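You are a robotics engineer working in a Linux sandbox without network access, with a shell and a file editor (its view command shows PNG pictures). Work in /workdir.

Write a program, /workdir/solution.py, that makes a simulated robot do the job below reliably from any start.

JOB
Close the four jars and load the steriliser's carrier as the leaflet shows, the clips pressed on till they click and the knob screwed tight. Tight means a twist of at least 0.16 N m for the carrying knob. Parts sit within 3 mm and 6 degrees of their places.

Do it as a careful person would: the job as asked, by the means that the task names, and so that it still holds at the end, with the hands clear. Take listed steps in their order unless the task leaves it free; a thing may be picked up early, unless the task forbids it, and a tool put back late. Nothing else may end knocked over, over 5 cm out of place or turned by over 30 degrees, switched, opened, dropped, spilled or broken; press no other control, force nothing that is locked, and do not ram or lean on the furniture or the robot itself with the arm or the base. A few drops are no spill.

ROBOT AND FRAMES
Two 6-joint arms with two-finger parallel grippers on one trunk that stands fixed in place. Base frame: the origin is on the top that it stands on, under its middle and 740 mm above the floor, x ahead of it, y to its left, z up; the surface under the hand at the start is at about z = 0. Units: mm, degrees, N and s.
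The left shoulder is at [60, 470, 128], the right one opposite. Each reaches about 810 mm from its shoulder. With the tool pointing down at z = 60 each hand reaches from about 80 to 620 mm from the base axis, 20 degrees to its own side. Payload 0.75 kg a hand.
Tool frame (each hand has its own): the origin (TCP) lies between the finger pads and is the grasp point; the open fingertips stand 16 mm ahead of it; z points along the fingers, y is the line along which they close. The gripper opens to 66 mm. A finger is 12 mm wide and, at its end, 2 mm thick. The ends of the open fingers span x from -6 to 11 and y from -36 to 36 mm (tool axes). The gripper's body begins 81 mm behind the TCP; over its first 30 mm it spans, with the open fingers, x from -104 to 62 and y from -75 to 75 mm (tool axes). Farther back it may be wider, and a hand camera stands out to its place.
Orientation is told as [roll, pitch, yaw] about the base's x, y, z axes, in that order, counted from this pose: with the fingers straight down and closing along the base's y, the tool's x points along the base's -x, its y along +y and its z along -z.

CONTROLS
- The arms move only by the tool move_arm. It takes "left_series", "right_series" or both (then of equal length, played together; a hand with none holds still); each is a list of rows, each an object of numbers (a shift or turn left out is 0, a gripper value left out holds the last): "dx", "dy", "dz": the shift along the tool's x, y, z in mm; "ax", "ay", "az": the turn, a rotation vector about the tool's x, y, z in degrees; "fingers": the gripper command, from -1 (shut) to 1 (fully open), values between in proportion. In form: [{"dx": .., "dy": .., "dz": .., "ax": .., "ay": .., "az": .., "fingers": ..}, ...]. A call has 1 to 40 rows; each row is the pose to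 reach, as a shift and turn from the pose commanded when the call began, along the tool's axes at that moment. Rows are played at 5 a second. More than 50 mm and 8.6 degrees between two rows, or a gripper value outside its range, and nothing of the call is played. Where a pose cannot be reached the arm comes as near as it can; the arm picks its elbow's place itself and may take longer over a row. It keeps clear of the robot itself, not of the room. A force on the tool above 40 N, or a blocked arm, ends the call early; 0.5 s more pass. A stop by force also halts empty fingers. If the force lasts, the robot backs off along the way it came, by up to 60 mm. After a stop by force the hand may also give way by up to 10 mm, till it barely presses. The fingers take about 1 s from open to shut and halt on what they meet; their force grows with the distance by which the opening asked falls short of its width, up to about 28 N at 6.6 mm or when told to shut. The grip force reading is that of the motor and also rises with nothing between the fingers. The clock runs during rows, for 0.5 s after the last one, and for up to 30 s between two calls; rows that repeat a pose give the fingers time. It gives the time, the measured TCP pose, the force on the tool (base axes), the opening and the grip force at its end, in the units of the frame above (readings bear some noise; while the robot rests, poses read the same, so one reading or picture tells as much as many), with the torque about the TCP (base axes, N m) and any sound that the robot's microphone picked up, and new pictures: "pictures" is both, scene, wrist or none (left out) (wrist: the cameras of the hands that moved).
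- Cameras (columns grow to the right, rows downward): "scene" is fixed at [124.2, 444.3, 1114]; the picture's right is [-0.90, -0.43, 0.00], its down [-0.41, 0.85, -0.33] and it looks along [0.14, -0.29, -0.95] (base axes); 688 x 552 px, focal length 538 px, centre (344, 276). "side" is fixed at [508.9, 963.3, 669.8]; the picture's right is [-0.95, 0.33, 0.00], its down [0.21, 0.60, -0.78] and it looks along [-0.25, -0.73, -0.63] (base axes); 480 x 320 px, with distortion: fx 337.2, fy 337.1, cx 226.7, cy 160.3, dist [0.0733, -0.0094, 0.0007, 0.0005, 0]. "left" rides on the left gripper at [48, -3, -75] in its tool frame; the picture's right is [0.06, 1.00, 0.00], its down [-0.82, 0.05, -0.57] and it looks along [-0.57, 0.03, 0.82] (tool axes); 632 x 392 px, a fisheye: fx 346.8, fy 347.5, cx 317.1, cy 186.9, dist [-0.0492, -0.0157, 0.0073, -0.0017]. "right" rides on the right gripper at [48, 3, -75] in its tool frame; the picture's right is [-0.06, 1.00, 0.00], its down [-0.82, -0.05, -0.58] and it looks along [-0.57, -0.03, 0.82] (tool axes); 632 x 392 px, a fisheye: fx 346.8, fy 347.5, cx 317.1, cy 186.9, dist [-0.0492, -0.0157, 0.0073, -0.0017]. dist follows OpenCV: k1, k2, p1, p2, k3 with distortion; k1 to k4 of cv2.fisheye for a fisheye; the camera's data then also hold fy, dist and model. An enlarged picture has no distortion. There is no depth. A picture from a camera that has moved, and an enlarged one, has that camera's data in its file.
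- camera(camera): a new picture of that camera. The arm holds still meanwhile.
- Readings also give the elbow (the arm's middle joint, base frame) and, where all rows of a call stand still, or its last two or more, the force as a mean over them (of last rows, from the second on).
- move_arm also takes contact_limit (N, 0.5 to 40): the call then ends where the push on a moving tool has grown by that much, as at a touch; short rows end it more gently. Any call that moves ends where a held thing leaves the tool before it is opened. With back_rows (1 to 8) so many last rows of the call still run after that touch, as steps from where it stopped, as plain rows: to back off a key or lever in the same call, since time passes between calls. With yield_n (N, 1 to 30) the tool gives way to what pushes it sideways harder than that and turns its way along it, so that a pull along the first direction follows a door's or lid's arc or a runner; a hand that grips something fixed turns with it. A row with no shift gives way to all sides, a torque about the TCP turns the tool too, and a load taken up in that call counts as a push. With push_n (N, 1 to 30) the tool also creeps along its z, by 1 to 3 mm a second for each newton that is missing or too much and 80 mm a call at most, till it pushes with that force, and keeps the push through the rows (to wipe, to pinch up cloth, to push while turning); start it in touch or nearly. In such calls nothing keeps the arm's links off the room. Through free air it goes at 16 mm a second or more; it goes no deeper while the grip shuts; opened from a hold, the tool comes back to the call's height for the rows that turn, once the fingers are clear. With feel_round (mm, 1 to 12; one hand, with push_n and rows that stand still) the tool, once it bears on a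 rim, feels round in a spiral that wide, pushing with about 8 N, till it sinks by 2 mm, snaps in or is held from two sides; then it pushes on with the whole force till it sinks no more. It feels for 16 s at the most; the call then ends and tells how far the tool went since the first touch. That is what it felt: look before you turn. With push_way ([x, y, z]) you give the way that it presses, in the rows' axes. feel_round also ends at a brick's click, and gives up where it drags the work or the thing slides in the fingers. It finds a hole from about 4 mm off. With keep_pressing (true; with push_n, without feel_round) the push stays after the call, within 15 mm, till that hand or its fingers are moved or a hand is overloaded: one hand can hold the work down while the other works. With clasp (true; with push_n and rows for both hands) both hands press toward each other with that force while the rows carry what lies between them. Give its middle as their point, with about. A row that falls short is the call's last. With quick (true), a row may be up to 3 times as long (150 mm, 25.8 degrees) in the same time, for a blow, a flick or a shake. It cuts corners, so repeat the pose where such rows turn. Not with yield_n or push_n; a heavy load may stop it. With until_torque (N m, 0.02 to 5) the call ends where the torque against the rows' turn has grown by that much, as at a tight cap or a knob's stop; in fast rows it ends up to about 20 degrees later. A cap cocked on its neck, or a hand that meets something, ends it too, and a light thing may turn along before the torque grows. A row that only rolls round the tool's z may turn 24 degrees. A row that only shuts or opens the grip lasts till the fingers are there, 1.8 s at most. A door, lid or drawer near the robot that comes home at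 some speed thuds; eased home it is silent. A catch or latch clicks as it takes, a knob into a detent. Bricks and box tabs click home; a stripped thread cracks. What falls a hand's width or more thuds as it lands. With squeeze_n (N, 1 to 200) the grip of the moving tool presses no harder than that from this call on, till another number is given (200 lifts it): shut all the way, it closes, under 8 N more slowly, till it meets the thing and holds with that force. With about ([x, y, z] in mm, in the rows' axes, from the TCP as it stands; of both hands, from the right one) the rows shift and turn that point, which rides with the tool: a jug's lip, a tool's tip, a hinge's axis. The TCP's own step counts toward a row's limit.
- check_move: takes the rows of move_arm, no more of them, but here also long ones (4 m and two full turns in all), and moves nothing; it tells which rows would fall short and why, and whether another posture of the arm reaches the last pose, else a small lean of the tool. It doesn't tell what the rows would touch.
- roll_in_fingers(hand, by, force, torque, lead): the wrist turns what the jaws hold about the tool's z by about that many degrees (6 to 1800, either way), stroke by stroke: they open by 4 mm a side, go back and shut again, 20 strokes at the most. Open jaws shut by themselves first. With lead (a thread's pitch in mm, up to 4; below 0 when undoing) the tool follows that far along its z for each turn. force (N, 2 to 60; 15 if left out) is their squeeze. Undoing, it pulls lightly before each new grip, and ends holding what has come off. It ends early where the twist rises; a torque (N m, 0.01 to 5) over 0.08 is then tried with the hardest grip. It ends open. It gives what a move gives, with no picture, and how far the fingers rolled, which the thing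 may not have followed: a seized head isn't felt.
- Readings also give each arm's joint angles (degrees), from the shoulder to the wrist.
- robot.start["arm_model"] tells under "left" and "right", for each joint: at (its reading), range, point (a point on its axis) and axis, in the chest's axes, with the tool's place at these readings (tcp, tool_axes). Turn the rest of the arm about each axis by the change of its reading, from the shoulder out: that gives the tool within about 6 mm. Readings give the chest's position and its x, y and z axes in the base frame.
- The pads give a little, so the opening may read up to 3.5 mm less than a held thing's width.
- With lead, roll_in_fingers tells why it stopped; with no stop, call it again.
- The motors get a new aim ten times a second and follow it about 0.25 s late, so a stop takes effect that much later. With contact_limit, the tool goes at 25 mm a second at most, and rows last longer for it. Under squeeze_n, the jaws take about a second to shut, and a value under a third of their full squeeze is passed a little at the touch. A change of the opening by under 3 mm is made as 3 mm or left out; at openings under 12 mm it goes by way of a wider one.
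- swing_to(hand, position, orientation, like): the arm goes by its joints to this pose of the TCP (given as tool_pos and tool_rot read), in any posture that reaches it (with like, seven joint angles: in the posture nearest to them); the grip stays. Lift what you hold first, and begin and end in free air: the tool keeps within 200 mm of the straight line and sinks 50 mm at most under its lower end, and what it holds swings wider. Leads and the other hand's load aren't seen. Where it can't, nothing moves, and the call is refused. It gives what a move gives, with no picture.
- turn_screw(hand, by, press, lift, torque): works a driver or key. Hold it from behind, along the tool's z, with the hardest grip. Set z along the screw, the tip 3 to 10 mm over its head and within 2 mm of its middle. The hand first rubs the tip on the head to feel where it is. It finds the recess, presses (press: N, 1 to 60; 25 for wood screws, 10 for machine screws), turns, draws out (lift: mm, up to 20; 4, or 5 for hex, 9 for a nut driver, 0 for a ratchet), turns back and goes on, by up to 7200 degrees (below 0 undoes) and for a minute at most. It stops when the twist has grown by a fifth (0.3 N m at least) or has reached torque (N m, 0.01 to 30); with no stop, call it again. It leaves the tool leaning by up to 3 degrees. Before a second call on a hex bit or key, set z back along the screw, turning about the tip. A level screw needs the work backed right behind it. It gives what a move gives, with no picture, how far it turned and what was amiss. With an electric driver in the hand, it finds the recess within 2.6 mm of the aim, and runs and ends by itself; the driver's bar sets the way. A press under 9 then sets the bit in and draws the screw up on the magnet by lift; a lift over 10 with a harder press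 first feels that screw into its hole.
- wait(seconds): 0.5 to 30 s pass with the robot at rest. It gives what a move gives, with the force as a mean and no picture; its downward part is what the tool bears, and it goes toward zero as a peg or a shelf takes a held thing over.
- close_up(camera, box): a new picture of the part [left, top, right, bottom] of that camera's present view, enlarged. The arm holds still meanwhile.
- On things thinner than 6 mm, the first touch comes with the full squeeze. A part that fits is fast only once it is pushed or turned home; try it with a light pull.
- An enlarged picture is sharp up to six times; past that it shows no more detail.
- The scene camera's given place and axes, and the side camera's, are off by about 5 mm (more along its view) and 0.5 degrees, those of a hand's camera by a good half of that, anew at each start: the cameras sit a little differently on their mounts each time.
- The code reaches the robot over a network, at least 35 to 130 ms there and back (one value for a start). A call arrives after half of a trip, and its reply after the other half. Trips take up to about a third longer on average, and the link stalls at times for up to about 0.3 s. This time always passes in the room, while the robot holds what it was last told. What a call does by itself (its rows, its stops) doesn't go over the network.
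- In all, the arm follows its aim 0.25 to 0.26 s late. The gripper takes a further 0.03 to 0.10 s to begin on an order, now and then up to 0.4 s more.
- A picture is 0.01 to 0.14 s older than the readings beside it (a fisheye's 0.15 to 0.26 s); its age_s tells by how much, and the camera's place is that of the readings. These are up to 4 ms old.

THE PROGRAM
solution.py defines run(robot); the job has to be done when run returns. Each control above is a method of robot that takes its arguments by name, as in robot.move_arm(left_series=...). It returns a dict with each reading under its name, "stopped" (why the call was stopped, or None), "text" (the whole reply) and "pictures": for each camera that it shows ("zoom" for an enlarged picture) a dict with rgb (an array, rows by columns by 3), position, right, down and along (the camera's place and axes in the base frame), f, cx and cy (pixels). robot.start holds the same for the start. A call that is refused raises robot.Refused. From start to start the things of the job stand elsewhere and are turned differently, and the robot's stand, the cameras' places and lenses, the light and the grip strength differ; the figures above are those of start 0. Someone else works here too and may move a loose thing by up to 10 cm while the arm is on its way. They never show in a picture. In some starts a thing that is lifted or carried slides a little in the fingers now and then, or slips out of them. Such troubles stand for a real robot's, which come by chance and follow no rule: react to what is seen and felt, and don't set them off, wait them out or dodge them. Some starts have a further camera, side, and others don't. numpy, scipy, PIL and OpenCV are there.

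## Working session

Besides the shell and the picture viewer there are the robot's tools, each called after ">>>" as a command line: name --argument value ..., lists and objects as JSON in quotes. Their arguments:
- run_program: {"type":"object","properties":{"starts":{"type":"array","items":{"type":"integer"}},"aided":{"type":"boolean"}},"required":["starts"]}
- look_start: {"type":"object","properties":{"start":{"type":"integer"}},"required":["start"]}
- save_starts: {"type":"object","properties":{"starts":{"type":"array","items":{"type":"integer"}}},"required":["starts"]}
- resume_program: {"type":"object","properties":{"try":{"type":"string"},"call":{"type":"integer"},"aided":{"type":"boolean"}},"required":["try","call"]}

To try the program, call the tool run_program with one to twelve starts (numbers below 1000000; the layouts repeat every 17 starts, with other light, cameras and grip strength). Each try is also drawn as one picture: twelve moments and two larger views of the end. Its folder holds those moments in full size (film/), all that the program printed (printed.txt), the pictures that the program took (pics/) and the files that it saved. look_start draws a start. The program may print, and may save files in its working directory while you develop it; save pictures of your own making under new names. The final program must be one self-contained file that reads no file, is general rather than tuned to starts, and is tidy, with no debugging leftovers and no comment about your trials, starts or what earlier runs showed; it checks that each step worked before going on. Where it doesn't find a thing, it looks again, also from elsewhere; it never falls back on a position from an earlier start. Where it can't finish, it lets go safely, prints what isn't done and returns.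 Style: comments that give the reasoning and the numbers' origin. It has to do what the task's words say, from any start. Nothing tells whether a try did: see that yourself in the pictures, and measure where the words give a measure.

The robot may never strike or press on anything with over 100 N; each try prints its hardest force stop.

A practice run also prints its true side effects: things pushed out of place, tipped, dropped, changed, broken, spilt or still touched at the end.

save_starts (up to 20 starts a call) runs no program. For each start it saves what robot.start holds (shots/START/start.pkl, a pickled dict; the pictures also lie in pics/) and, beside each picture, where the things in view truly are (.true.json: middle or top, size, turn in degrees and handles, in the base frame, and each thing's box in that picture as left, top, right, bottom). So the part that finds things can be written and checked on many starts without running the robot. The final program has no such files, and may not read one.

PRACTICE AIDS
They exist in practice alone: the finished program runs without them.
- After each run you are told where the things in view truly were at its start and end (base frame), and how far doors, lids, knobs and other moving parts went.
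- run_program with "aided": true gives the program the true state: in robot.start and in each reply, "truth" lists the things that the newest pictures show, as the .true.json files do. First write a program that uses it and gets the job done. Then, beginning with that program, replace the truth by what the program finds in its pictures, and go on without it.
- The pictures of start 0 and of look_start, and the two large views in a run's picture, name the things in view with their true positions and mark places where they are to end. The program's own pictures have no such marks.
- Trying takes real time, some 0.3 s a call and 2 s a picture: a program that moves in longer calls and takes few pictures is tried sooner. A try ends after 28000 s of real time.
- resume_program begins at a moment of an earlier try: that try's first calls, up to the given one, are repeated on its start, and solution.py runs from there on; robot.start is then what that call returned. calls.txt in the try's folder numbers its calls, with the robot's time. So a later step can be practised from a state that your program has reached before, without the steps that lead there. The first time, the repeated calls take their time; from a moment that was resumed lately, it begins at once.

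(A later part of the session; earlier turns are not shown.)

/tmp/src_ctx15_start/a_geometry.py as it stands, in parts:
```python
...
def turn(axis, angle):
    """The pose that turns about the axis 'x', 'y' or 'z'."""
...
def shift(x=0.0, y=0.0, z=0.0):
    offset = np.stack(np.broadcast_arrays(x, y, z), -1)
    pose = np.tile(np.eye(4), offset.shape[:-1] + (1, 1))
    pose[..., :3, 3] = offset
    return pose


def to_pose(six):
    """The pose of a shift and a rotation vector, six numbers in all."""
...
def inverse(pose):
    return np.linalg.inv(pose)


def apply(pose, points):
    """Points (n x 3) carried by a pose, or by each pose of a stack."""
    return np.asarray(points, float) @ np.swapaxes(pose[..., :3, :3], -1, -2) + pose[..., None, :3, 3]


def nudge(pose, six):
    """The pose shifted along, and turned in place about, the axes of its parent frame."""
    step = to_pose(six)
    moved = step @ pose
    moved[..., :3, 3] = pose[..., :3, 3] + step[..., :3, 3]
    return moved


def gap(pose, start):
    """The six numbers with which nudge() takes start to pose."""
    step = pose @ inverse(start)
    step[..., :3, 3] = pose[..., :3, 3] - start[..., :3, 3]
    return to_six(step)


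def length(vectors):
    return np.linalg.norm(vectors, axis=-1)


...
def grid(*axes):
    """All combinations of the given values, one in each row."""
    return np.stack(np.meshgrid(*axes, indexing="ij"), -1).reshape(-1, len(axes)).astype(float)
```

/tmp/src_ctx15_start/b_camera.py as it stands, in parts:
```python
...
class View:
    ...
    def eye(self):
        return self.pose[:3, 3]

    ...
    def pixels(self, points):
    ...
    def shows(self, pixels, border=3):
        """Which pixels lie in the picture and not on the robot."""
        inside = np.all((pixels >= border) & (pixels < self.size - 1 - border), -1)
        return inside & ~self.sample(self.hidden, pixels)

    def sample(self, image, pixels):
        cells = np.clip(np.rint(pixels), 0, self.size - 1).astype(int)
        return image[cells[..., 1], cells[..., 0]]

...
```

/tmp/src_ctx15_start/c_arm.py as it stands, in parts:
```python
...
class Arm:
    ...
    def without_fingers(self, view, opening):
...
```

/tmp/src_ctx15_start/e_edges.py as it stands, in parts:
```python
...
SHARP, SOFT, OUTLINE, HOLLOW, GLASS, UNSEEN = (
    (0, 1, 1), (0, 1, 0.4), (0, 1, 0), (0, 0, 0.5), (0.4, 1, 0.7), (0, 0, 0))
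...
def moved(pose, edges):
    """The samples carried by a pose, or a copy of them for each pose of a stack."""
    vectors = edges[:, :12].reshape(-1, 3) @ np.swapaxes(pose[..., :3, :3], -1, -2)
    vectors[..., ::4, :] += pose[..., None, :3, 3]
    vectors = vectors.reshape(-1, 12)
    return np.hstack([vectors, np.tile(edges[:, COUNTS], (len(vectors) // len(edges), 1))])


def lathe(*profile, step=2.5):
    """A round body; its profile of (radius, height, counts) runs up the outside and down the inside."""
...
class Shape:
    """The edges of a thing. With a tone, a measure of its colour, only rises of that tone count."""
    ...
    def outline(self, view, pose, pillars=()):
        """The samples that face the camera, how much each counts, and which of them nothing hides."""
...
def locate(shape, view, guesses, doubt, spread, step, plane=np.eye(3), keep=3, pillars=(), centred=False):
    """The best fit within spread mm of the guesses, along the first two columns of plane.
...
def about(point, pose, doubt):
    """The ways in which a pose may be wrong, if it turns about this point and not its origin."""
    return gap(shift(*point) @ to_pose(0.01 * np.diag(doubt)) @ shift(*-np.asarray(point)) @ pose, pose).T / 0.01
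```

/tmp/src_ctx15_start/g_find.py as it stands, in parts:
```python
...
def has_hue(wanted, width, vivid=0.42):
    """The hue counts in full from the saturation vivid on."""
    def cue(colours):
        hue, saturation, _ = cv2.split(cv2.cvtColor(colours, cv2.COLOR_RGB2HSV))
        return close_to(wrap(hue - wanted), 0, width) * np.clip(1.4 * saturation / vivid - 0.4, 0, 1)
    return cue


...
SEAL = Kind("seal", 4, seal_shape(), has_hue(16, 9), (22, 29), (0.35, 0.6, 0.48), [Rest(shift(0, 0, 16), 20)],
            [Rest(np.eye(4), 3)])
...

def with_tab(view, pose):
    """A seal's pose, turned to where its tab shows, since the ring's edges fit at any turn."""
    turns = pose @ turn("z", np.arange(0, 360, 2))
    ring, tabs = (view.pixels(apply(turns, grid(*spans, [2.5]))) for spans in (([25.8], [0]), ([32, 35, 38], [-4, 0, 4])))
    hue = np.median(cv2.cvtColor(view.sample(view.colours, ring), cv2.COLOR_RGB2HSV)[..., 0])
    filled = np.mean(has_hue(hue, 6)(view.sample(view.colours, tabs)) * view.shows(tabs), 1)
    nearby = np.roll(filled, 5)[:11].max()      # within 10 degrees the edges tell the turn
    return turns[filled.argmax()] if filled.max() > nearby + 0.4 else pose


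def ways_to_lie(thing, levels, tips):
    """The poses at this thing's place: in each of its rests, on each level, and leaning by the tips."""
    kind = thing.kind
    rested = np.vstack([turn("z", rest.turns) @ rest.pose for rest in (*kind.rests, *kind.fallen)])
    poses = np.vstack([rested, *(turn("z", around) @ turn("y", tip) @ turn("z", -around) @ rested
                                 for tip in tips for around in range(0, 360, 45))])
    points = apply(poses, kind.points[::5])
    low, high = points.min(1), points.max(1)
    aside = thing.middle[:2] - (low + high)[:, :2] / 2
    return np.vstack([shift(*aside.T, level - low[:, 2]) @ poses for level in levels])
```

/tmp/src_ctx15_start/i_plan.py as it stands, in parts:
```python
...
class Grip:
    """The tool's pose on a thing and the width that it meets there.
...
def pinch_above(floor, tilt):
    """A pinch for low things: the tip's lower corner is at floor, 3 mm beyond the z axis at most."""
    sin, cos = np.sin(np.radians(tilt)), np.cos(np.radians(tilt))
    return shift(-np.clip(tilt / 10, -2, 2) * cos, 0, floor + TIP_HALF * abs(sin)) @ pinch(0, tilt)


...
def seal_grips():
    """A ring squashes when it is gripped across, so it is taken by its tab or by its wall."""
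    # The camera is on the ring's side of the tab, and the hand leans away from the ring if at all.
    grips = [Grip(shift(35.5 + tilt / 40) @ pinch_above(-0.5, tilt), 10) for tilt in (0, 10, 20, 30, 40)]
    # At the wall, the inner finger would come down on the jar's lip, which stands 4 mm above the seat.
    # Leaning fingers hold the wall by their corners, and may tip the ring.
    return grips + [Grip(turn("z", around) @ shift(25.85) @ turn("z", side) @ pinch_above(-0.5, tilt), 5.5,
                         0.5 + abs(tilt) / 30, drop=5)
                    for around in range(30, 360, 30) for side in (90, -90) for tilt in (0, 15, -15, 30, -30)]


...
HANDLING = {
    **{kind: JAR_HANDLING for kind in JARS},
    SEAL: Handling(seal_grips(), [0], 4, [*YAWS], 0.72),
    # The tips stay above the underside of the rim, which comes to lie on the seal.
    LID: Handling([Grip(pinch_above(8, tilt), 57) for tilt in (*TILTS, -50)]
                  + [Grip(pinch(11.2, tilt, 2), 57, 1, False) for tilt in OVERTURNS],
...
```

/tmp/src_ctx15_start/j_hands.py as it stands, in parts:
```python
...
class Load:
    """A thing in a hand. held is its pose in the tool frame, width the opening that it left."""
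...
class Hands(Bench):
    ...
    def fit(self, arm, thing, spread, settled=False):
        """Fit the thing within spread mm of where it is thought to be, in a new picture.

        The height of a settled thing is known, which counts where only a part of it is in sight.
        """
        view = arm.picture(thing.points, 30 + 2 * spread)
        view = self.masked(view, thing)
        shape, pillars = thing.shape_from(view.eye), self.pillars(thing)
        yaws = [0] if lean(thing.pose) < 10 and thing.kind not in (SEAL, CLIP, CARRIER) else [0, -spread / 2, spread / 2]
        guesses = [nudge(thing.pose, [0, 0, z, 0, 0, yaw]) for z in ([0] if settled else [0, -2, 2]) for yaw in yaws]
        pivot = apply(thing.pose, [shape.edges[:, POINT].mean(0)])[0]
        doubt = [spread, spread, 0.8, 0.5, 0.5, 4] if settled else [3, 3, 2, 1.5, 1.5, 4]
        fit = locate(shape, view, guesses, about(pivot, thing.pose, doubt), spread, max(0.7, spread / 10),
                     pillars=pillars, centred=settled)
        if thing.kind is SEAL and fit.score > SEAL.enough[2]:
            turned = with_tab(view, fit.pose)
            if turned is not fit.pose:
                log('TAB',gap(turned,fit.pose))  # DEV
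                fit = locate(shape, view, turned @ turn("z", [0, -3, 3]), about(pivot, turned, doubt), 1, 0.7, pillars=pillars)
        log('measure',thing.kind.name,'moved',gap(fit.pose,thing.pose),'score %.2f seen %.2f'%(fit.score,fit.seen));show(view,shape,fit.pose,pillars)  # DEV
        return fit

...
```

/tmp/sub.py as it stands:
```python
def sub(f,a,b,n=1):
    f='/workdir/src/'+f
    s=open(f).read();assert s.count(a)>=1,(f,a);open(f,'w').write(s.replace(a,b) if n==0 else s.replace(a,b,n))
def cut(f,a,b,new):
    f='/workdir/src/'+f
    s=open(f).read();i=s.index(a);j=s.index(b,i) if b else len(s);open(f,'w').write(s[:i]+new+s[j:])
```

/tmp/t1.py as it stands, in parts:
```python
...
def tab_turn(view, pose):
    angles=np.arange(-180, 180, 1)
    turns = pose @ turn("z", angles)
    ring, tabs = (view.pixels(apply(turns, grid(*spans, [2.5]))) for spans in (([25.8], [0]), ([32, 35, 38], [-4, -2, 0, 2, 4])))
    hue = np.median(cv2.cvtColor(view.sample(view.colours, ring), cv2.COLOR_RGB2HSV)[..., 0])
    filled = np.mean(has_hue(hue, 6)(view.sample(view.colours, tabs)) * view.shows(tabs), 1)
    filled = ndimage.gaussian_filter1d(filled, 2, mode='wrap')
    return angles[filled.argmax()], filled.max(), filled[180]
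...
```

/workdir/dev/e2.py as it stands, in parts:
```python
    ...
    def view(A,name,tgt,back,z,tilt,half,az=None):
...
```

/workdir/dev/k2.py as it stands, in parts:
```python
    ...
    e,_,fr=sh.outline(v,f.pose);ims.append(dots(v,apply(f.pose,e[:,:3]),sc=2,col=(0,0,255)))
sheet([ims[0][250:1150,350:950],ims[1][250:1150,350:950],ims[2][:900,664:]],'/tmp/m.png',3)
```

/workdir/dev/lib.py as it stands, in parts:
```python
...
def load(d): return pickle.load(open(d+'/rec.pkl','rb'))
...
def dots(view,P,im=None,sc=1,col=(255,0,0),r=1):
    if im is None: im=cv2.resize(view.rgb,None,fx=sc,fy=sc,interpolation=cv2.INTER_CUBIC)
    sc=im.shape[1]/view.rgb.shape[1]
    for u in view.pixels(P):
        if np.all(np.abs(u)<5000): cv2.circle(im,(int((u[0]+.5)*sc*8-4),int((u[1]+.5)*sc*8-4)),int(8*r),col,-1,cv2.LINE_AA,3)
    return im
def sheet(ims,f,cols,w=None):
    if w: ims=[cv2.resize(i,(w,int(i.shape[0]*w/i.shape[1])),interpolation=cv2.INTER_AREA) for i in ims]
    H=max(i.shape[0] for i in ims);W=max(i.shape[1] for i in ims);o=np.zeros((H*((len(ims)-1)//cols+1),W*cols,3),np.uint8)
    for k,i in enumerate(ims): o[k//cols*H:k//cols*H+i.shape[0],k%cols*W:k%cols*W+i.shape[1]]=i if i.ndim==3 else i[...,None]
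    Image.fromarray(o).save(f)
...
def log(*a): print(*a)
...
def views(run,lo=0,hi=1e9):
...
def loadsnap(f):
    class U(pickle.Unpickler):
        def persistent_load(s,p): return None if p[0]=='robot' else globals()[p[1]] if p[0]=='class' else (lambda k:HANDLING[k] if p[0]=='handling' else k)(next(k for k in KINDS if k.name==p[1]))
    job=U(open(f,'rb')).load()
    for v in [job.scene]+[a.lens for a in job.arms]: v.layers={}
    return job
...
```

```bash
cd /workdir && cat > /tmp/p1.py <<'E'
exec(open('/workdir/dev/sub.py').read())
cut('g_find.py','def with_tab(','def ways_to_lie','''def tab_turn(view, pose):
    """The turn that brings a seal's tab to where the picture shows the ring's colour beside the ring."""
    angles = np.arange(-180, 180)
    ring, tabs = (view.pixels(apply(pose @ turn("z", angles), grid(*spans, [2.5])))
                  for spans in (([25.8], [0]), ([32, 35, 38], [-4, -2, 0, 2, 4])))
    hue = np.median(cv2.cvtColor(view.sample(view.colours, ring), cv2.COLOR_RGB2HSV)[..., 0])
    filled = np.mean(has_hue(hue, 6)(view.sample(view.colours, tabs)) * view.shows(tabs), 1)
    return angles[ndimage.gaussian_filter1d(filled, 2, mode="wrap").argmax()] if filled.max() > 0.5 else 0


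''')
cut('j_hands.py','        if thing.kind is SEAL and fit.score > SEAL.enough[2]:',"        log('measure'",'''        # A ring's edges fit at any turn, and those of its tab only when they are close already.
        if thing.kind is SEAL and fit.score > SEAL.enough[2] and abs(spin := tab_turn(view, fit.pose)) > 2:
            turned = fit.pose @ turn("z", spin + np.array([0, -3, 3]))
            other = locate(shape, view, turned, about(pivot, turned[0], doubt), 1, 0.7, pillars=pillars)
            log('TAB',spin,fit.score,other.score)  # DEV
            fit = other if other.score > fit.score else fit
''')
E
python3 /tmp/p1.py; python3 --version; python3 - <<'E'
exec(open('/workdir/dev/lib.py').read())
job=loadsnap(sorted(glob.glob('/workdir/runs/039_start248/*.snap'))[1])
arm=job.arms[0]
mask=arm.without_fingers(arm.lens,5)
tool=arm.tool()
for i,g in enumerate(HANDLING[SEAL].grips):
    pose=tool@inverse(g.pose)
    pts=apply(pose,grid([31,35,39],[-5,0,5],[2]))
    t=apply(inverse(g.pose),[[35,0,2]])[0]
    if i<5 or i%5==0 or i%5==3: print(i,t.round(),mask.shows(mask.pixels(pts)).mean().round(2),end=' | ')
E
```

```text
Python 3.13.15
0 [ 4.  0. 13.] 0.33 | 1 [ 3.  0. 14.] 0.33 | 2 [ 3.  0. 15.] 0.33 | 3 [ 3.  0. 16.] 0.33 | 4 [ 3.  0. 17.] 0.33 | 5 [21. -4. 13.] 1.0 | 8 [17. -4. 24.] 1.0 | 10 [-14.   4.  14.] 0.11 | 13 [-13.   4.   6.] 0.33 | 15 [34.  8. 13.] 1.0 | 18 [28.  8. 30.] 1.0 | 20 [-27.  -8.  14.] 0.11 | 23 [-24.  -8.  -0.] 0.11 | 25 [38. 26. 13.] 1.0 | 28 [32. 26. 33.] 1.0 | 30 [-32. -26.  14.] 0.0 | 33 [-29. -26.  -2.] 0.0 | 35 [34. 43. 13.] 1.0 | 38 [28. 43. 30.] 1.0 | 40 [-27. -43.  14.] 0.0 | 43 [-24. -43.  -0.] 0.0 | 45 [21. 56. 13.] 1.0 | 48 [17. 56. 24.] 1.0 | 50 [-14. -56.  14.] 0.33 | 53 [-13. -56.   6.] 0.33 | 55 [ 3. 61. 14.] 1.0 | 58 [ 2. 61.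 15.] 1.0 | 60 [  3. -61.  14.] 1.0 | 63 [  2. -61.  15.] 1.0 | 65 [-14.  56.  14.] 0.33 | 68 [-13.  56.   6.] 0.33 | 70 [ 21. -56.  13.] 1.0 | 73 [ 17. -56.  24.] 1.0 | 75 [-27.  43.  14.] 0.0 | 78 [-24.  43.  -0.] 0.0 | 80 [ 34. -43.  13.] 1.0 | 83 [ 28. -43.  30.] 1.0 | 85 [-32.  26.  14.] 0.0 | 88 [-29.  26.  -2.] 0.0 | 90 [ 38. -26.  13.] 1.0 | 93 [ 32. -26.  33.] 1.0 | 95 [-27.   8.  14.] 0.11 | 98 [-24.   8.  -0.] 0.11 | 100 [34. -8. 13.] 1.0 | 103 [28. -8. 30.] 1.0 | 105 [-14.  -4.  14.] 0.22 | 108 [-13.  -4.   6.] 0.33 | 110 [21.  4. 13.] 1.0 | 113 [17.  4. 24.] 1.0 | 
```

```bash
cd /workdir && cat > /tmp/p2.py <<'E'
exec(open('/workdir/dev/sub.py').read())
sub('i_plan.py','''    # Leaning fingers hold the wall by their corners, and may tip the ring.
    return grips + [Grip(turn("z", around) @ shift(25.85) @ turn("z", side) @ pinch_above(-0.5, tilt), 5.5,
                         0.5 + abs(tilt) / 30, drop=5)''','''    # Leaning fingers hold the wall by their corners, and may tip the ring. From one side they hide the tab.
    return grips + [Grip(turn("z", around) @ shift(25.85) @ turn("z", side) @ pinch_above(-0.5, tilt), 5.5,
                         0.5 + abs(tilt) / 30 + 0.3 * (side * (180 - around) < 0), drop=5)''')
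E
python3 /tmp/p2.py; grep -n "thermometer" runs/039_start255/out.txt | cut -c1-200 | tail -20; grep -h "in hand thermometer" runs/03[789]_*/out.txt | cut -c1-170 | wc -l; grep "plan" runs/039_*/out.txt | grep -v "\[('left', [0-9]*, [0-9]*, \[[^]]*\]), \|'), (" | tail -0; for r in runs/03[789]_*; do n=$(grep -n "in hand thermometer" $r/out.txt | head -1 | cut -d: -f1); [ -n "$n" ] && echo $r $(head -$n $r/out.txt | grep plan | tail -1); done
```

```text
12:[23]   found thermometer ['[ 574. -146.   98.] 0.97/0.96']
89:[88] thermometer [ 573.71 -145.96    6.      0.07    0.06    0.51]
648:[1093] measure thermometer moved [-0.13 -1.19 -0.47 -0.38 -0.14 -0.53] score 0.94 seen 1.00
650:[1098] measure thermometer moved [0.01 0.08 0.25 0.06 0.01 2.07] score 0.89 seen 1.00
655:[1104] in hand thermometer [21.47  1.9  24.78 -0.53 12.26 -0.51] score 0.62 0.88 seen 0.87 open 12.6 slide [-4.07  0.01  5.21 -0.53 12.07 -0.51] WIDE !
61
runs/037_start221 [1123] plan [('right', 3, 45, [451.0, 56.0])] 2.02
runs/037_start225 [1127] plan [('right', 3, 45, [455.0, 89.0])] 2.15
runs/037_start227 [1152] plan [('right', 3, 45, [424.0, 47.0])] 2.02
runs/037_start229 [1120] plan [('right', 3, 45, [464.0, 68.0])] 2.03
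runs/037_start230 [1121] plan [('right', 3, 45, [475.0, 59.0])] 2.07
runs/037_start231 [1115] plan [('right', 3, 45, [426.0, -1.0])] 1.97
runs/037_start232 [1339] plan [('right', 2, 25, [476.0, -43.0])] 1.88
runs/037_start234 [1174] plan [('right', 3, 45, [478.0, 41.0])] 2.03
runs/037_start235 [1085] plan [('right', 2, 25, [414.0, 1.0])] 1.83
runs/038_start223 [1036] plan [('right', 3, 45, [482.0, -37.0])] 2.38
runs/038_start235 [1093] plan [('right', 9, 45, [414.0, 1.0])] 2.55
runs/038_start236 [1095] plan [('right', 5, 60, [509.0, -50.0])] 2.39
runs/038_start237 [1052] plan [('right', 3, 45, [445.0, 52.0])] 2.02
runs/038_start238 [1206] plan [('right', 3, 45, [471.0, 51.0])] 2.01
runs/038_start239 [1058] plan [('right', 3, 45, [165.0, -73.0])] 1.98
runs/038_start241 [1085] plan [('right', 3, 45, [433.0, 84.0])] 2.07
runs/038_start242 [1191] plan [('right', 3, 45, [463.0, 83.0])] 2.16
runs/038_start243 [1178] plan [('right', 3, 45, [458.0, 62.0])] 2.06
runs/038_start244 [1071] plan [('right', 3, 45, [433.0, 54.0])] 2.02
runs/039_start245 [1034] plan [('right', 3, 45, [498.0, 6.0])] 2.01
runs/039_start246 [1155] plan [('right', 3, 45, [464.0, 66.0])] 2.03
runs/039_start247 [1126] plan [('right', 3, 45, [493.0, 45.0])] 2.08
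runs/039_start248 [1008] plan [('right', 3, 45, [441.0, -3.0])] 1.98
runs/039_start249 [1063] plan [('right', 3, 45, [487.0, -64.0])] 1.99
runs/039_start250 [1077] plan [('right', 3, 45, [359.0, 124.0])] 2.01
runs/039_start251 [1091] plan [('right', 3, 45, [476.0, 44.0])] 2.03
runs/039_start252 [1099] plan [('right', 3, 45, [348.0, 5.0])] 1.96
runs/039_start253 [1199] plan [('right', 3, 45, [504.0, -46.0])] 1.99
runs/039_start255 [1085] plan [('right', 3, 45, [462.0, 52.0])] 2.02
runs/039_start257 [1077] plan [('right', 3, 45, [488.0, -54.0])] 1.98
runs/039_start260 [1141] plan [('right', 3, 45, [456.0, 79.0])] 2.06
```

```bash
cd /workdir && cat > /tmp/t4.py <<'E'
exec(open('/workdir/dev/lib.py').read())
import re
D=[]
for run in sorted(glob.glob('/workdir/runs/03[789]_*')):
    run=run.split('/')[-1]
    G={};k=0
    for l in open(f'/workdir/runs/{run}/out.txt'):
        m=re.match(r'\[(\d+)\] in hand thermometer \[([^\]]*)\] score (\S+) (\S+)',l)
        if m: G[int(m[1])]=(np.array(m[2].split(),float),m[3],m[4],k);k+=1
    if not G: continue
    try: V=views(run,min(G))
    except Exception as e: print(run,e);continue
    for call,v,pose,pil in V:
        if call in G:
            g,a,b,second=G[call]
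            d=dict(v.__dict__);D.append((run,call,d,nudge(pose,-g),pose,a,b,second))
pickle.dump(D,open('/tmp/thermo.pkl','wb'));print(len(D))
ims=[]
for run,call,d,held,pose,a,b,second in D:
    if float(a)<0.7 or '255' in run:
        v=object.__new__(View);v.__dict__.update(d)
        im=dots(v,apply(held,grid([0],[0],np.arange(0,185,23))),col=(0,255,255),r=2.5)
        im=dots(v,apply(pose,grid([0],[0],np.arange(0,185,23))),im,col=(255,0,255),r=2)
        cv2.putText(im,f'{run[9:]} {call} {a} {b}',(5,30),0,1,(255,255,0),2);ims.append(im)
print(len(ims));sheet(ims[:12],'/tmp/m.png',4,420)
E
python3 /tmp/t4.py
```

```text
61
10
```

View /tmp/m.png

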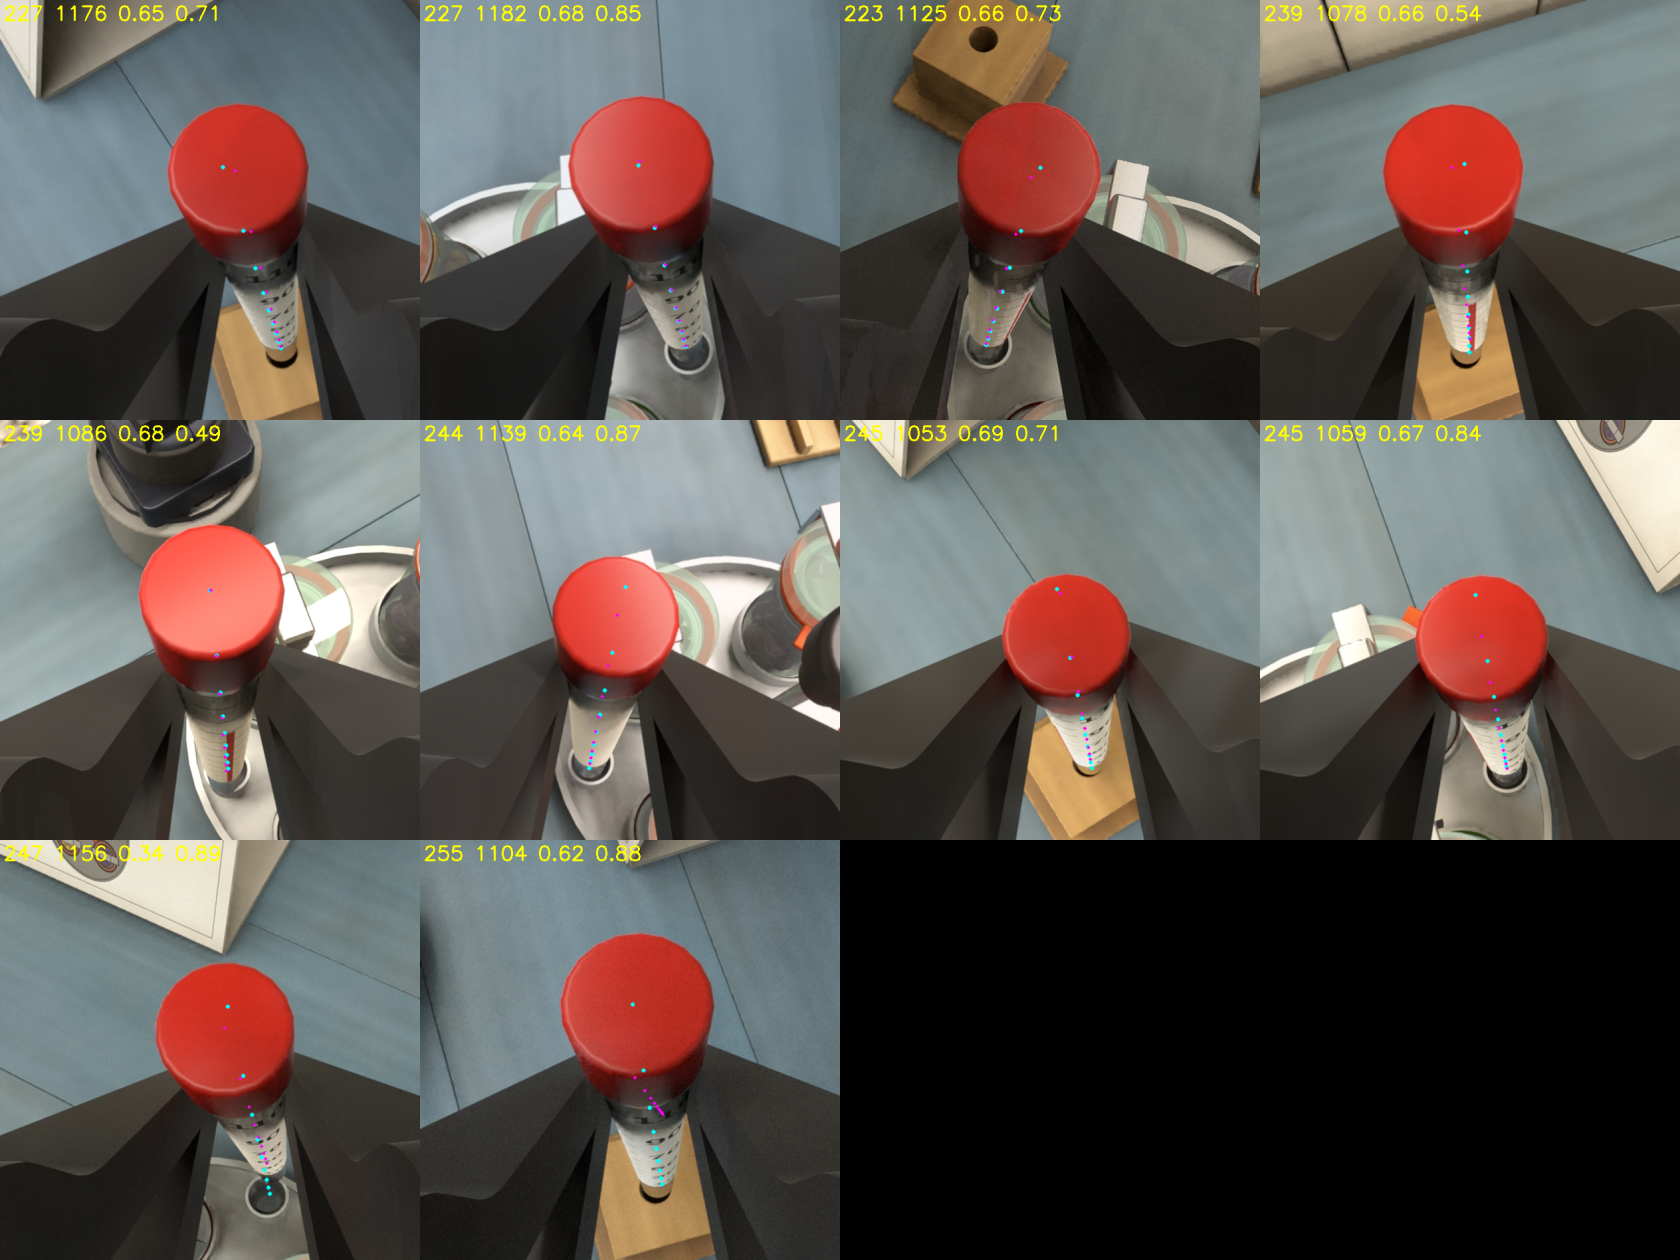

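```bash
cd /workdir && cat > /tmp/t5.py <<'E'
exec(open('/workdir/dev/lib.py').read())
D=pickle.load(open('/tmp/thermo.pkl','rb'))
def mk(capstep,stemstep,ringstep):
    stem=lathe((0, 55.8, UNSEEN), (7.25, 55.8, OUTLINE), (7.25, 160, OUTLINE), (7.25, 161, UNSEEN), step=stemstep)
    ring=lathe((0, 55.8, UNSEEN), (7.25, 55.8, OUTLINE), (7.25, 58, UNSEEN), step=ringstep)
    cap=lathe((0, 170.8, UNSEEN), (8.5, 170.8, OUTLINE), (8.5, 183.3, OUTLINE), (7.9, 184, OUTLINE), (0, 184, UNSEEN), step=capstep)
    return Shape(stem[np.abs(stem[:,5])>.5],ring,cap),Shape(moved(shift(0,0,-177),cap))
S,CAP=mk(1.2,5,1.2)
PIV=Load.PIVOT
def wide(view,held):
    top=held@shift(0,0,177)
    c=locate(CAP,view,[top],[6,2,6,3,8,3],14,1,np.eye(3)[:,[0,2,1]],keep=2,centred=True)
    p=c.pose[:3,3]
    start=shift(*(p-top[:3,3]))@held
    guesses=shift(*p)@np.array([turn('y',a)@turn('x',b) for a in np.arange(-15,15.1,1) for b in (0,-1,1)])@shift(*-p)@start
    return c,locate(S,view,[start,*guesses],about(p,start,[.5,.5,.5,2,8,2]),0,1,centred=True,keep=3)
rng=np.random.default_rng(1)
ims=[]
for run,call,d,held,pose,a,b,second in D:
    v=object.__new__(View);v.__dict__.update(d);v.layers={}
    c,f=wide(v,held)
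    res=[]
    for k in range(3):
        s=shift(*PIV)@to_pose([rng.uniform(-8,8),0,rng.uniform(-8,8),0,rng.uniform(-12,12),0])@shift(*-PIV)
        _,g=wide(v,s@f.pose);res.append(length((g.pose-f.pose)[:3,3]).round(1))
    print(run[4:],call,a,b,'cap %.2f all %.2f seen %.2f'%(c.score,f.score,f.seen),gap(f.pose,held)[[0,1,2,4]],'vs old',gap(f.pose,pose)[[0,1,2]],res)
    if max(res)>1.5 or f.score<.7:
        e,cn,fr=S.outline(v,f.pose);im=dots(v,apply(f.pose,e[fr,:3]),col=(0,255,255),r=1.5);cv2.putText(im,f'{run[9:]} {call}',(5,30),0,1,(255,255,0),2);ims.append(im)
sheet(ims[:12],'/tmp/m.png',4,420)
E
time python3 /tmp/t5.py
```

```text
start221 1144 0.85 0.71 cap 0.98 all 0.92 seen 0.54 [0.37 1.07 0.03 0.09] vs old [-0.07 -0.02 -0.08] [np.float64(0.6), np.float64(0.0), np.float64(0.0)]
start221 1150 0.82 0.82 cap 0.98 all 0.89 seen 0.54 [-0.13  0.41 -0.04 -0.05] vs old [-0.06 -0.02  0.03] [np.float64(0.0), np.float64(0.1), np.float64(0.1)]
start225 1149 0.89 0.79 cap 0.99 all 0.92 seen 0.56 [ 0.48 -0.17  0.32  0.09] vs old [-0.1   0.02  0.02] [np.float64(0.1), np.float64(3.4), np.float64(0.0)]
start225 1155 0.87 0.88 cap 0.99 all 0.94 seen 0.56 [-0.13  0.32 -0.03 -0.05] vs old [-0.36  0.13 -0.2 ] [np.float64(3.5), np.float64(0.0), np.float64(2.5)]
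start227 1176 0.65 0.71 cap 0.89 all 0.61 seen 0.54 [-5.48  2.85 -3.51 -2.39] vs old [-4.48  3.   -5.96] [np.float64(7.3), np.float64(7.3), np.float64(7.3)]
start227 1182 0.68 0.85 cap 0.97 all 0.91 seen 0.50 [ 1.29  0.45 -2.4  -0.03] vs old [-0.62  0.35 -0.46] [np.float64(0.1), np.float64(0.1), np.float64(0.2)]
start229 1142 0.75 0.79 cap 0.80 all 0.63 seen 0.64 [-1.11 -0.24  1.84 -0.27] vs old [-1.97  0.23  1.21] [np.float64(2.0), np.float64(2.1), np.float64(2.1)]
start229 1151 0.83 0.83 cap 0.99 all 0.88 seen 0.63 [-0.12 -0.52 -0.08 -0.18] vs old [0.03 0.07 0.19] [np.float64(0.1), np.float64(0.2), np.float64(0.0)]
start230 1148 0.84 0.85 cap 0.97 all 0.90 seen 0.59 [ 0.86  0.44 -0.29  0.21] vs old [ 0.13 -0.02 -0.03] [np.float64(0.0), np.float64(2.6), np.float64(0.1)]
start230 1154 0.81 0.82 cap 0.98 all 0.85 seen 0.55 [ 0.02  0.33 -0.01  0.  ] vs old [ 0.05 -0.08  0.05] [np.float64(0.2), np.float64(0.2), np.float64(0.1)]
start231 1131 0.83 0.82 cap 0.95 all 0.89 seen 0.50 [ 0.34 -0.03  0.3   0.17] vs old [-0.35  0.13 -0.22] [np.float64(0.0), np.float64(0.0), np.float64(0.1)]
start231 1137 0.82 0.82 cap 0.98 all 0.87 seen 0.52 [-0.44  0.28 -0.22 -0.18] vs old [-0.14 -0.1   0.09] [np.float64(0.0), np.float64(28.7), np.float64(0.2)]
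start232 1356 0.97 0.60 cap 1.00 all 0.98 seen 0.46 [ 0.39  0.06 -0.21  0.1 ] vs old [-0.2   0.    0.11] [np.float64(0.7), np.float64(0.8), np.float64(0.1)]
start234 1195 0.75 0.81 cap 0.97 all 0.87 seen 0.59 [-9.03 -0.5  10.6   0.88] vs old [-1.95  0.04  2.27] [np.float64(48.3), np.float64(48.0), np.float64(1.8)]
start234 1201 0.78 0.83 cap 0.96 all 0.85 seen 0.60 [-2.85 -0.18  2.97 -0.21] vs old [-2.75  0.12  2.31] [np.float64(10.6), np.float64(0.1), np.float64(8.9)]
start235 1102 0.95 0.96 cap 1.00 all 0.96 seen 0.44 [ 1.88 -0.06 -0.96  0.79] vs old [ 0.62 -0.01 -0.14] [np.float64(12.5), np.float64(15.8), np.float64(14.1)]
start223 1053 0.85 0.82 cap 0.99 all 0.89 seen 0.60 [ 0.16 -0.47  0.47  0.16] vs old [-0.35 -0.14 -0.02] [np.float64(0.1), np.float64(0.2), np.float64(0.1)]
start223 1070 0.70 0.85 cap 0.97 all 0.90 seen 0.55 [-3.32  0.34  4.18  0.01] vs old [-0.1  -0.11  0.1 ] [np.float64(5.5), np.float64(0.2), np.float64(6.0)]
start223 1125 0.66 0.73 cap 0.98 all 0.88 seen 0.54 [-4.82 -3.53 -3.25 -2.09] vs old [-1.54 -3.67 -8.32] [np.float64(6.8), np.float64(52.0), np.float64(0.2)]
start223 1131 0.71 0.72 cap 0.98 all 0.81 seen 0.54 [ 2.87 -1.96 -4.05 -0.04] vs old [ 2.94 -1.53 -3.93] [np.float64(0.0), np.float64(7.3), np.float64(0.1)]
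start235 1111 0.83 0.88 cap 0.96 all 0.86 seen 0.42 [-2.81 -0.48  2.92 -2.07] vs old [-1.22 -0.13  1.01] [np.float64(21.8), np.float64(2.5), np.float64(19.4)]
start236 1110 0.90 0.91 cap 0.98 all 0.93 seen 0.80 [-0.61  0.23  0.17 -0.06] vs old [-0.11 -0.01 -0.06] [np.float64(0.0), np.float64(0.4), np.float64(0.0)]
start237 1073 0.70 0.75 cap 0.99 all 0.93 seen 0.52 [0.21 0.5  0.4  0.11] vs old [-0.44  0.01 -0.3 ] [np.float64(0.0), np.float64(0.0), np.float64(0.0)]
start237 1079 0.88 0.88 cap 0.99 all 0.90 seen 0.53 [-0.44  0.57 -0.29 -0.1 ] vs old [-0.54  0.3  -0.48] [np.float64(0.1), np.float64(0.0), np.float64(0.0)]
start238 1225 0.87 0.75 cap 0.97 all 0.89 seen 0.57 [ 0.77  0.27  0.13 -0.04] vs old [ 0.   -0.1   0.03] [np.float64(0.0), np.float64(2.2), np.float64(0.2)]
start238 1231 0.88 0.88 cap 0.97 all 0.89 seen 0.57 [-0.03  0.32  0.07 -0.01] vs old [-0.44  0.16 -0.25] [np.float64(0.3), np.float64(0.2), np.float64(4.7)]
start239 1078 0.66 0.54 cap 0.99 all 0.90 seen 0.64 [ 0.87 -1.06  0.25  0.38] vs old [-4.05 -1.66 -4.03] [np.float64(0.1), np.float64(1.7), np.float64(0.5)]
start239 1086 0.68 0.49 cap 0.98 all 0.86 seen 0.61 [-3.97 -2.2  -4.13 -1.8 ] vs old [-3.28 -1.26 -3.32] [np.float64(8.7), np.float64(0.2), np.float64(6.9)]
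start241 1109 0.87 0.44 cap 0.99 all 0.94 seen 0.56 [ 0.66 -0.12  0.8   0.3 ] vs old [-0.06  0.01  0.01] [np.float64(0.3), np.float64(1.6), np.float64(0.0)]
start241 1117 0.85 0.38 cap 0.98 all 0.90 seen 0.55 [-0.01 -0.1   0.02  0.01] vs old [-0.06  0.04 -0.04] [np.float64(2.5), np.float64(5.6), np.float64(0.1)]
start242 1211 0.91 0.37 cap 0.99 all 0.95 seen 0.57 [ 0.18  0.93 -0.15 -0.  ] vs old [-0.05  0.04 -0.07] [np.float64(0.1), np.float64(1.9), np.float64(1.5)]
start242 1217 0.91 0.91 cap 0.99 all 0.95 seen 0.56 [-0.01  0.07 -0.09 -0.02] vs old [-0.05 -0.01 -0.  ] [np.float64(1.6), np.float64(2.4), np.float64(43.6)]
start243 1200 0.80 0.59 cap 0.99 all 0.94 seen 0.67 [ 0.06  1.69 -0.2  -0.07] vs old [-0.51  0.34 -0.53] [np.float64(0.1), np.float64(8.4), np.float64(0.0)]
start243 1208 0.87 0.86 cap 0.99 all 0.92 seen 0.67 [-0.49  0.23 -0.57 -0.22] vs old [-0.03  0.01 -0.06] [np.float64(0.1), np.float64(0.0), np.float64(0.0)]
start244 1093 0.89 0.89 cap 0.97 all 0.92 seen 0.55 [ 0.51 -0.27  0.38  0.17] vs old [-0.12 -0.02  0.02] [np.float64(0.2), np.float64(0.6), np.float64(0.0)]
start244 1099 0.88 0.89 cap 0.98 all 0.91 seen 0.55 [-0.1  -0.02 -0.05 -0.05] vs old [-0.08 -0.05  0.03] [np.float64(0.0), np.float64(0.1), np.float64(7.5)]
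start244 1139 0.64 0.87 cap 0.96 all 0.89 seen 0.54 [-4.35  0.42  8.64  0.77] vs old [-0.78  0.1   0.57] [np.float64(0.1), np.float64(6.4), np.float64(3.6)]
start244 1145 0.86 0.85 cap 0.97 all 0.88 seen 0.55 [-0.78  0.46  0.57 -0.21] vs old [-0.61  0.15  0.59] [np.float64(0.2), np.float64(0.2), np.float64(0.0)]
start245 1053 0.69 0.71 cap 0.95 all 0.80 seen 0.57 [-4.35 -0.54 11.04  1.78] vs old [-7.18 -0.08  7.88] [np.float64(1.4), np.float64(1.5), np.float64(3.3)]
start245 1059 0.67 0.84 cap 0.96 all 0.73 seen 0.53 [-10.45   2.7    4.48  -1.13] vs old [-2.37  2.78 -4.49] [np.float64(5.6), np.float64(6.9), np.float64(16.5)]
start246 1179 0.88 0.88 cap 0.99 all 0.95 seen 0.57 [-0.02 -0.21  0.42  0.12] vs old [-0.27  0.02  0.09] [np.float64(0.2), np.float64(0.1), np.float64(0.0)]
start246 1188 0.87 0.86 cap 0.97 all 0.90 seen 0.57 [-0.16  0.01  0.17 -0.04] vs old [-0.26 -0.01  0.06] [np.float64(0.1), np.float64(1.1), np.float64(45.2)]
start247 1147 0.83 0.82 cap 0.99 all 0.91 seen 0.56 [ 0.76 -1.75 -0.07  0.24] vs old [ 1.92 -1.    1.52] [np.float64(0.1), np.float64(6.8), np.float64(0.1)]
start247 1156 0.34 0.89 cap 0.99 all 0.87 seen 0.48 [9.47 0.78 9.17 4.9 ] vs old [-1.94  1.55 -1.22] [np.float64(1.7), np.float64(1.5), np.float64(1.5)]
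start248 1024 0.88 0.88 cap 0.97 all 0.89 seen 0.65 [-0.04 -0.89 -0.11  0.09] vs old [-0.15 -0.05 -0.11] [np.float64(0.1), np.float64(68.9), np.float64(0.1)]
start248 1030 0.88 0.87 cap 0.97 all 0.88 seen 0.65 [-0.33 -0.01 -0.04 -0.11] vs old [-0.11 -0.02  0.05] [np.float64(0.0), np.float64(5.5), np.float64(1.7)]
start249 1080 0.87 0.87 cap 0.98 all 0.91 seen 0.64 [ 1.12 -0.53  0.21  0.45] vs old [0.04 0.03 0.01] [np.float64(2.5), np.float64(2.1), np.float64(0.0)]
start249 1088 0.83 0.83 cap 0.97 all 0.86 seen 0.61 [-0.04  0.17  0.01 -0.  ] vs old [-0.04 -0.    0.05] [np.float64(0.0), np.float64(0.0), np.float64(0.0)]
start250 1099 0.87 0.87 cap 0.99 all 0.93 seen 0.69 [ 0.86 -0.2   0.2   0.25] vs old [ 0.03 -0.01  0.01] [np.float64(0.0), np.float64(0.1), np.float64(0.2)]
start250 1107 0.86 0.87 cap 0.98 all 0.90 seen 0.68 [0.1  0.72 0.04 0.05] vs old [-0.   -0.   -0.01] [np.float64(0.1), np.float64(0.0), np.float64(0.1)]
start251 1110 0.86 0.86 cap 0.97 all 0.90 seen 0.67 [ 0.29 -0.07  0.17  0.08] vs old [ 0.05 -0.02  0.03] [np.float64(0.1), np.float64(0.0), np.float64(2.2)]
start251 1116 0.83 0.83 cap 0.97 all 0.89 seen 0.63 [ 0.02  0.24 -0.06  0.02] vs old [ 0.03 -0.04 -0.02] [np.float64(0.0), np.float64(0.1), np.float64(0.1)]
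start252 1123 0.89 0.89 cap 0.99 all 0.91 seen 0.65 [ 0.54 -0.28  0.08  0.15] vs old [-0.09  0.07 -0.01] [np.float64(0.4), np.float64(0.2), np.float64(3.9)]
start252 1129 0.92 0.92 cap 0.99 all 0.90 seen 0.63 [-0.04  0.46 -0.08 -0.02] vs old [-0.04  0.03 -0.01] [np.float64(0.0), np.float64(0.2), np.float64(0.3)]
start253 1216 0.88 0.43 cap 0.99 all 0.94 seen 0.54 [0.3  0.33 0.2  0.23] vs old [-0.05 -0.02 -0.01] [np.float64(0.1), np.float64(0.8), np.float64(0.1)]
start253 1224 0.87 0.46 cap 0.98 all 0.92 seen 0.55 [-0.11 -0.14  0.01 -0.03] vs old [-0.11 -0.05  0.05] [np.float64(1.0), np.float64(0.0), np.float64(0.2)]
start255 1104 0.62 0.88 cap 0.97 all 0.94 seen 0.62 [ 0.61 -1.99  0.    0.09] vs old [-20.86  -3.89 -24.78] [np.float64(0.1), np.float64(1.1), np.float64(0.1)]
start257 1097 0.83 0.83 cap 0.96 all 0.88 seen 0.59 [-0.06 -0.37  0.13  0.08] vs old [-0.05 -0.05  0.08] [np.float64(0.0), np.float64(0.0), np.float64(2.6)]
start257 1103 0.85 0.84 cap 0.97 all 0.85 seen 0.59 [-0.07 -0.01  0.06 -0.  ] vs old [-0.06 -0.11  0.04] [np.float64(0.0), np.float64(0.0), np.float64(0.1)]
start260 1161 0.89 0.89 cap 0.99 all 0.94 seen 0.68 [ 0.41 -0.43  0.49  0.28] vs old [-0.03  0.03 -0.01] [np.float64(0.2), np.float64(8.7), np.float64(0.1)]
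start260 1167 0.89 0.89 cap 0.99 all 0.93 seen 0.68 [-0.05 -0.18 -0.03 -0.03] vs old [0.01 0.01 0.01] [np.float64(0.0), np.float64(0.0), np.float64(0.1)]
real	0m39.499s
user	0m36.200s
sys	0m2.838s
```

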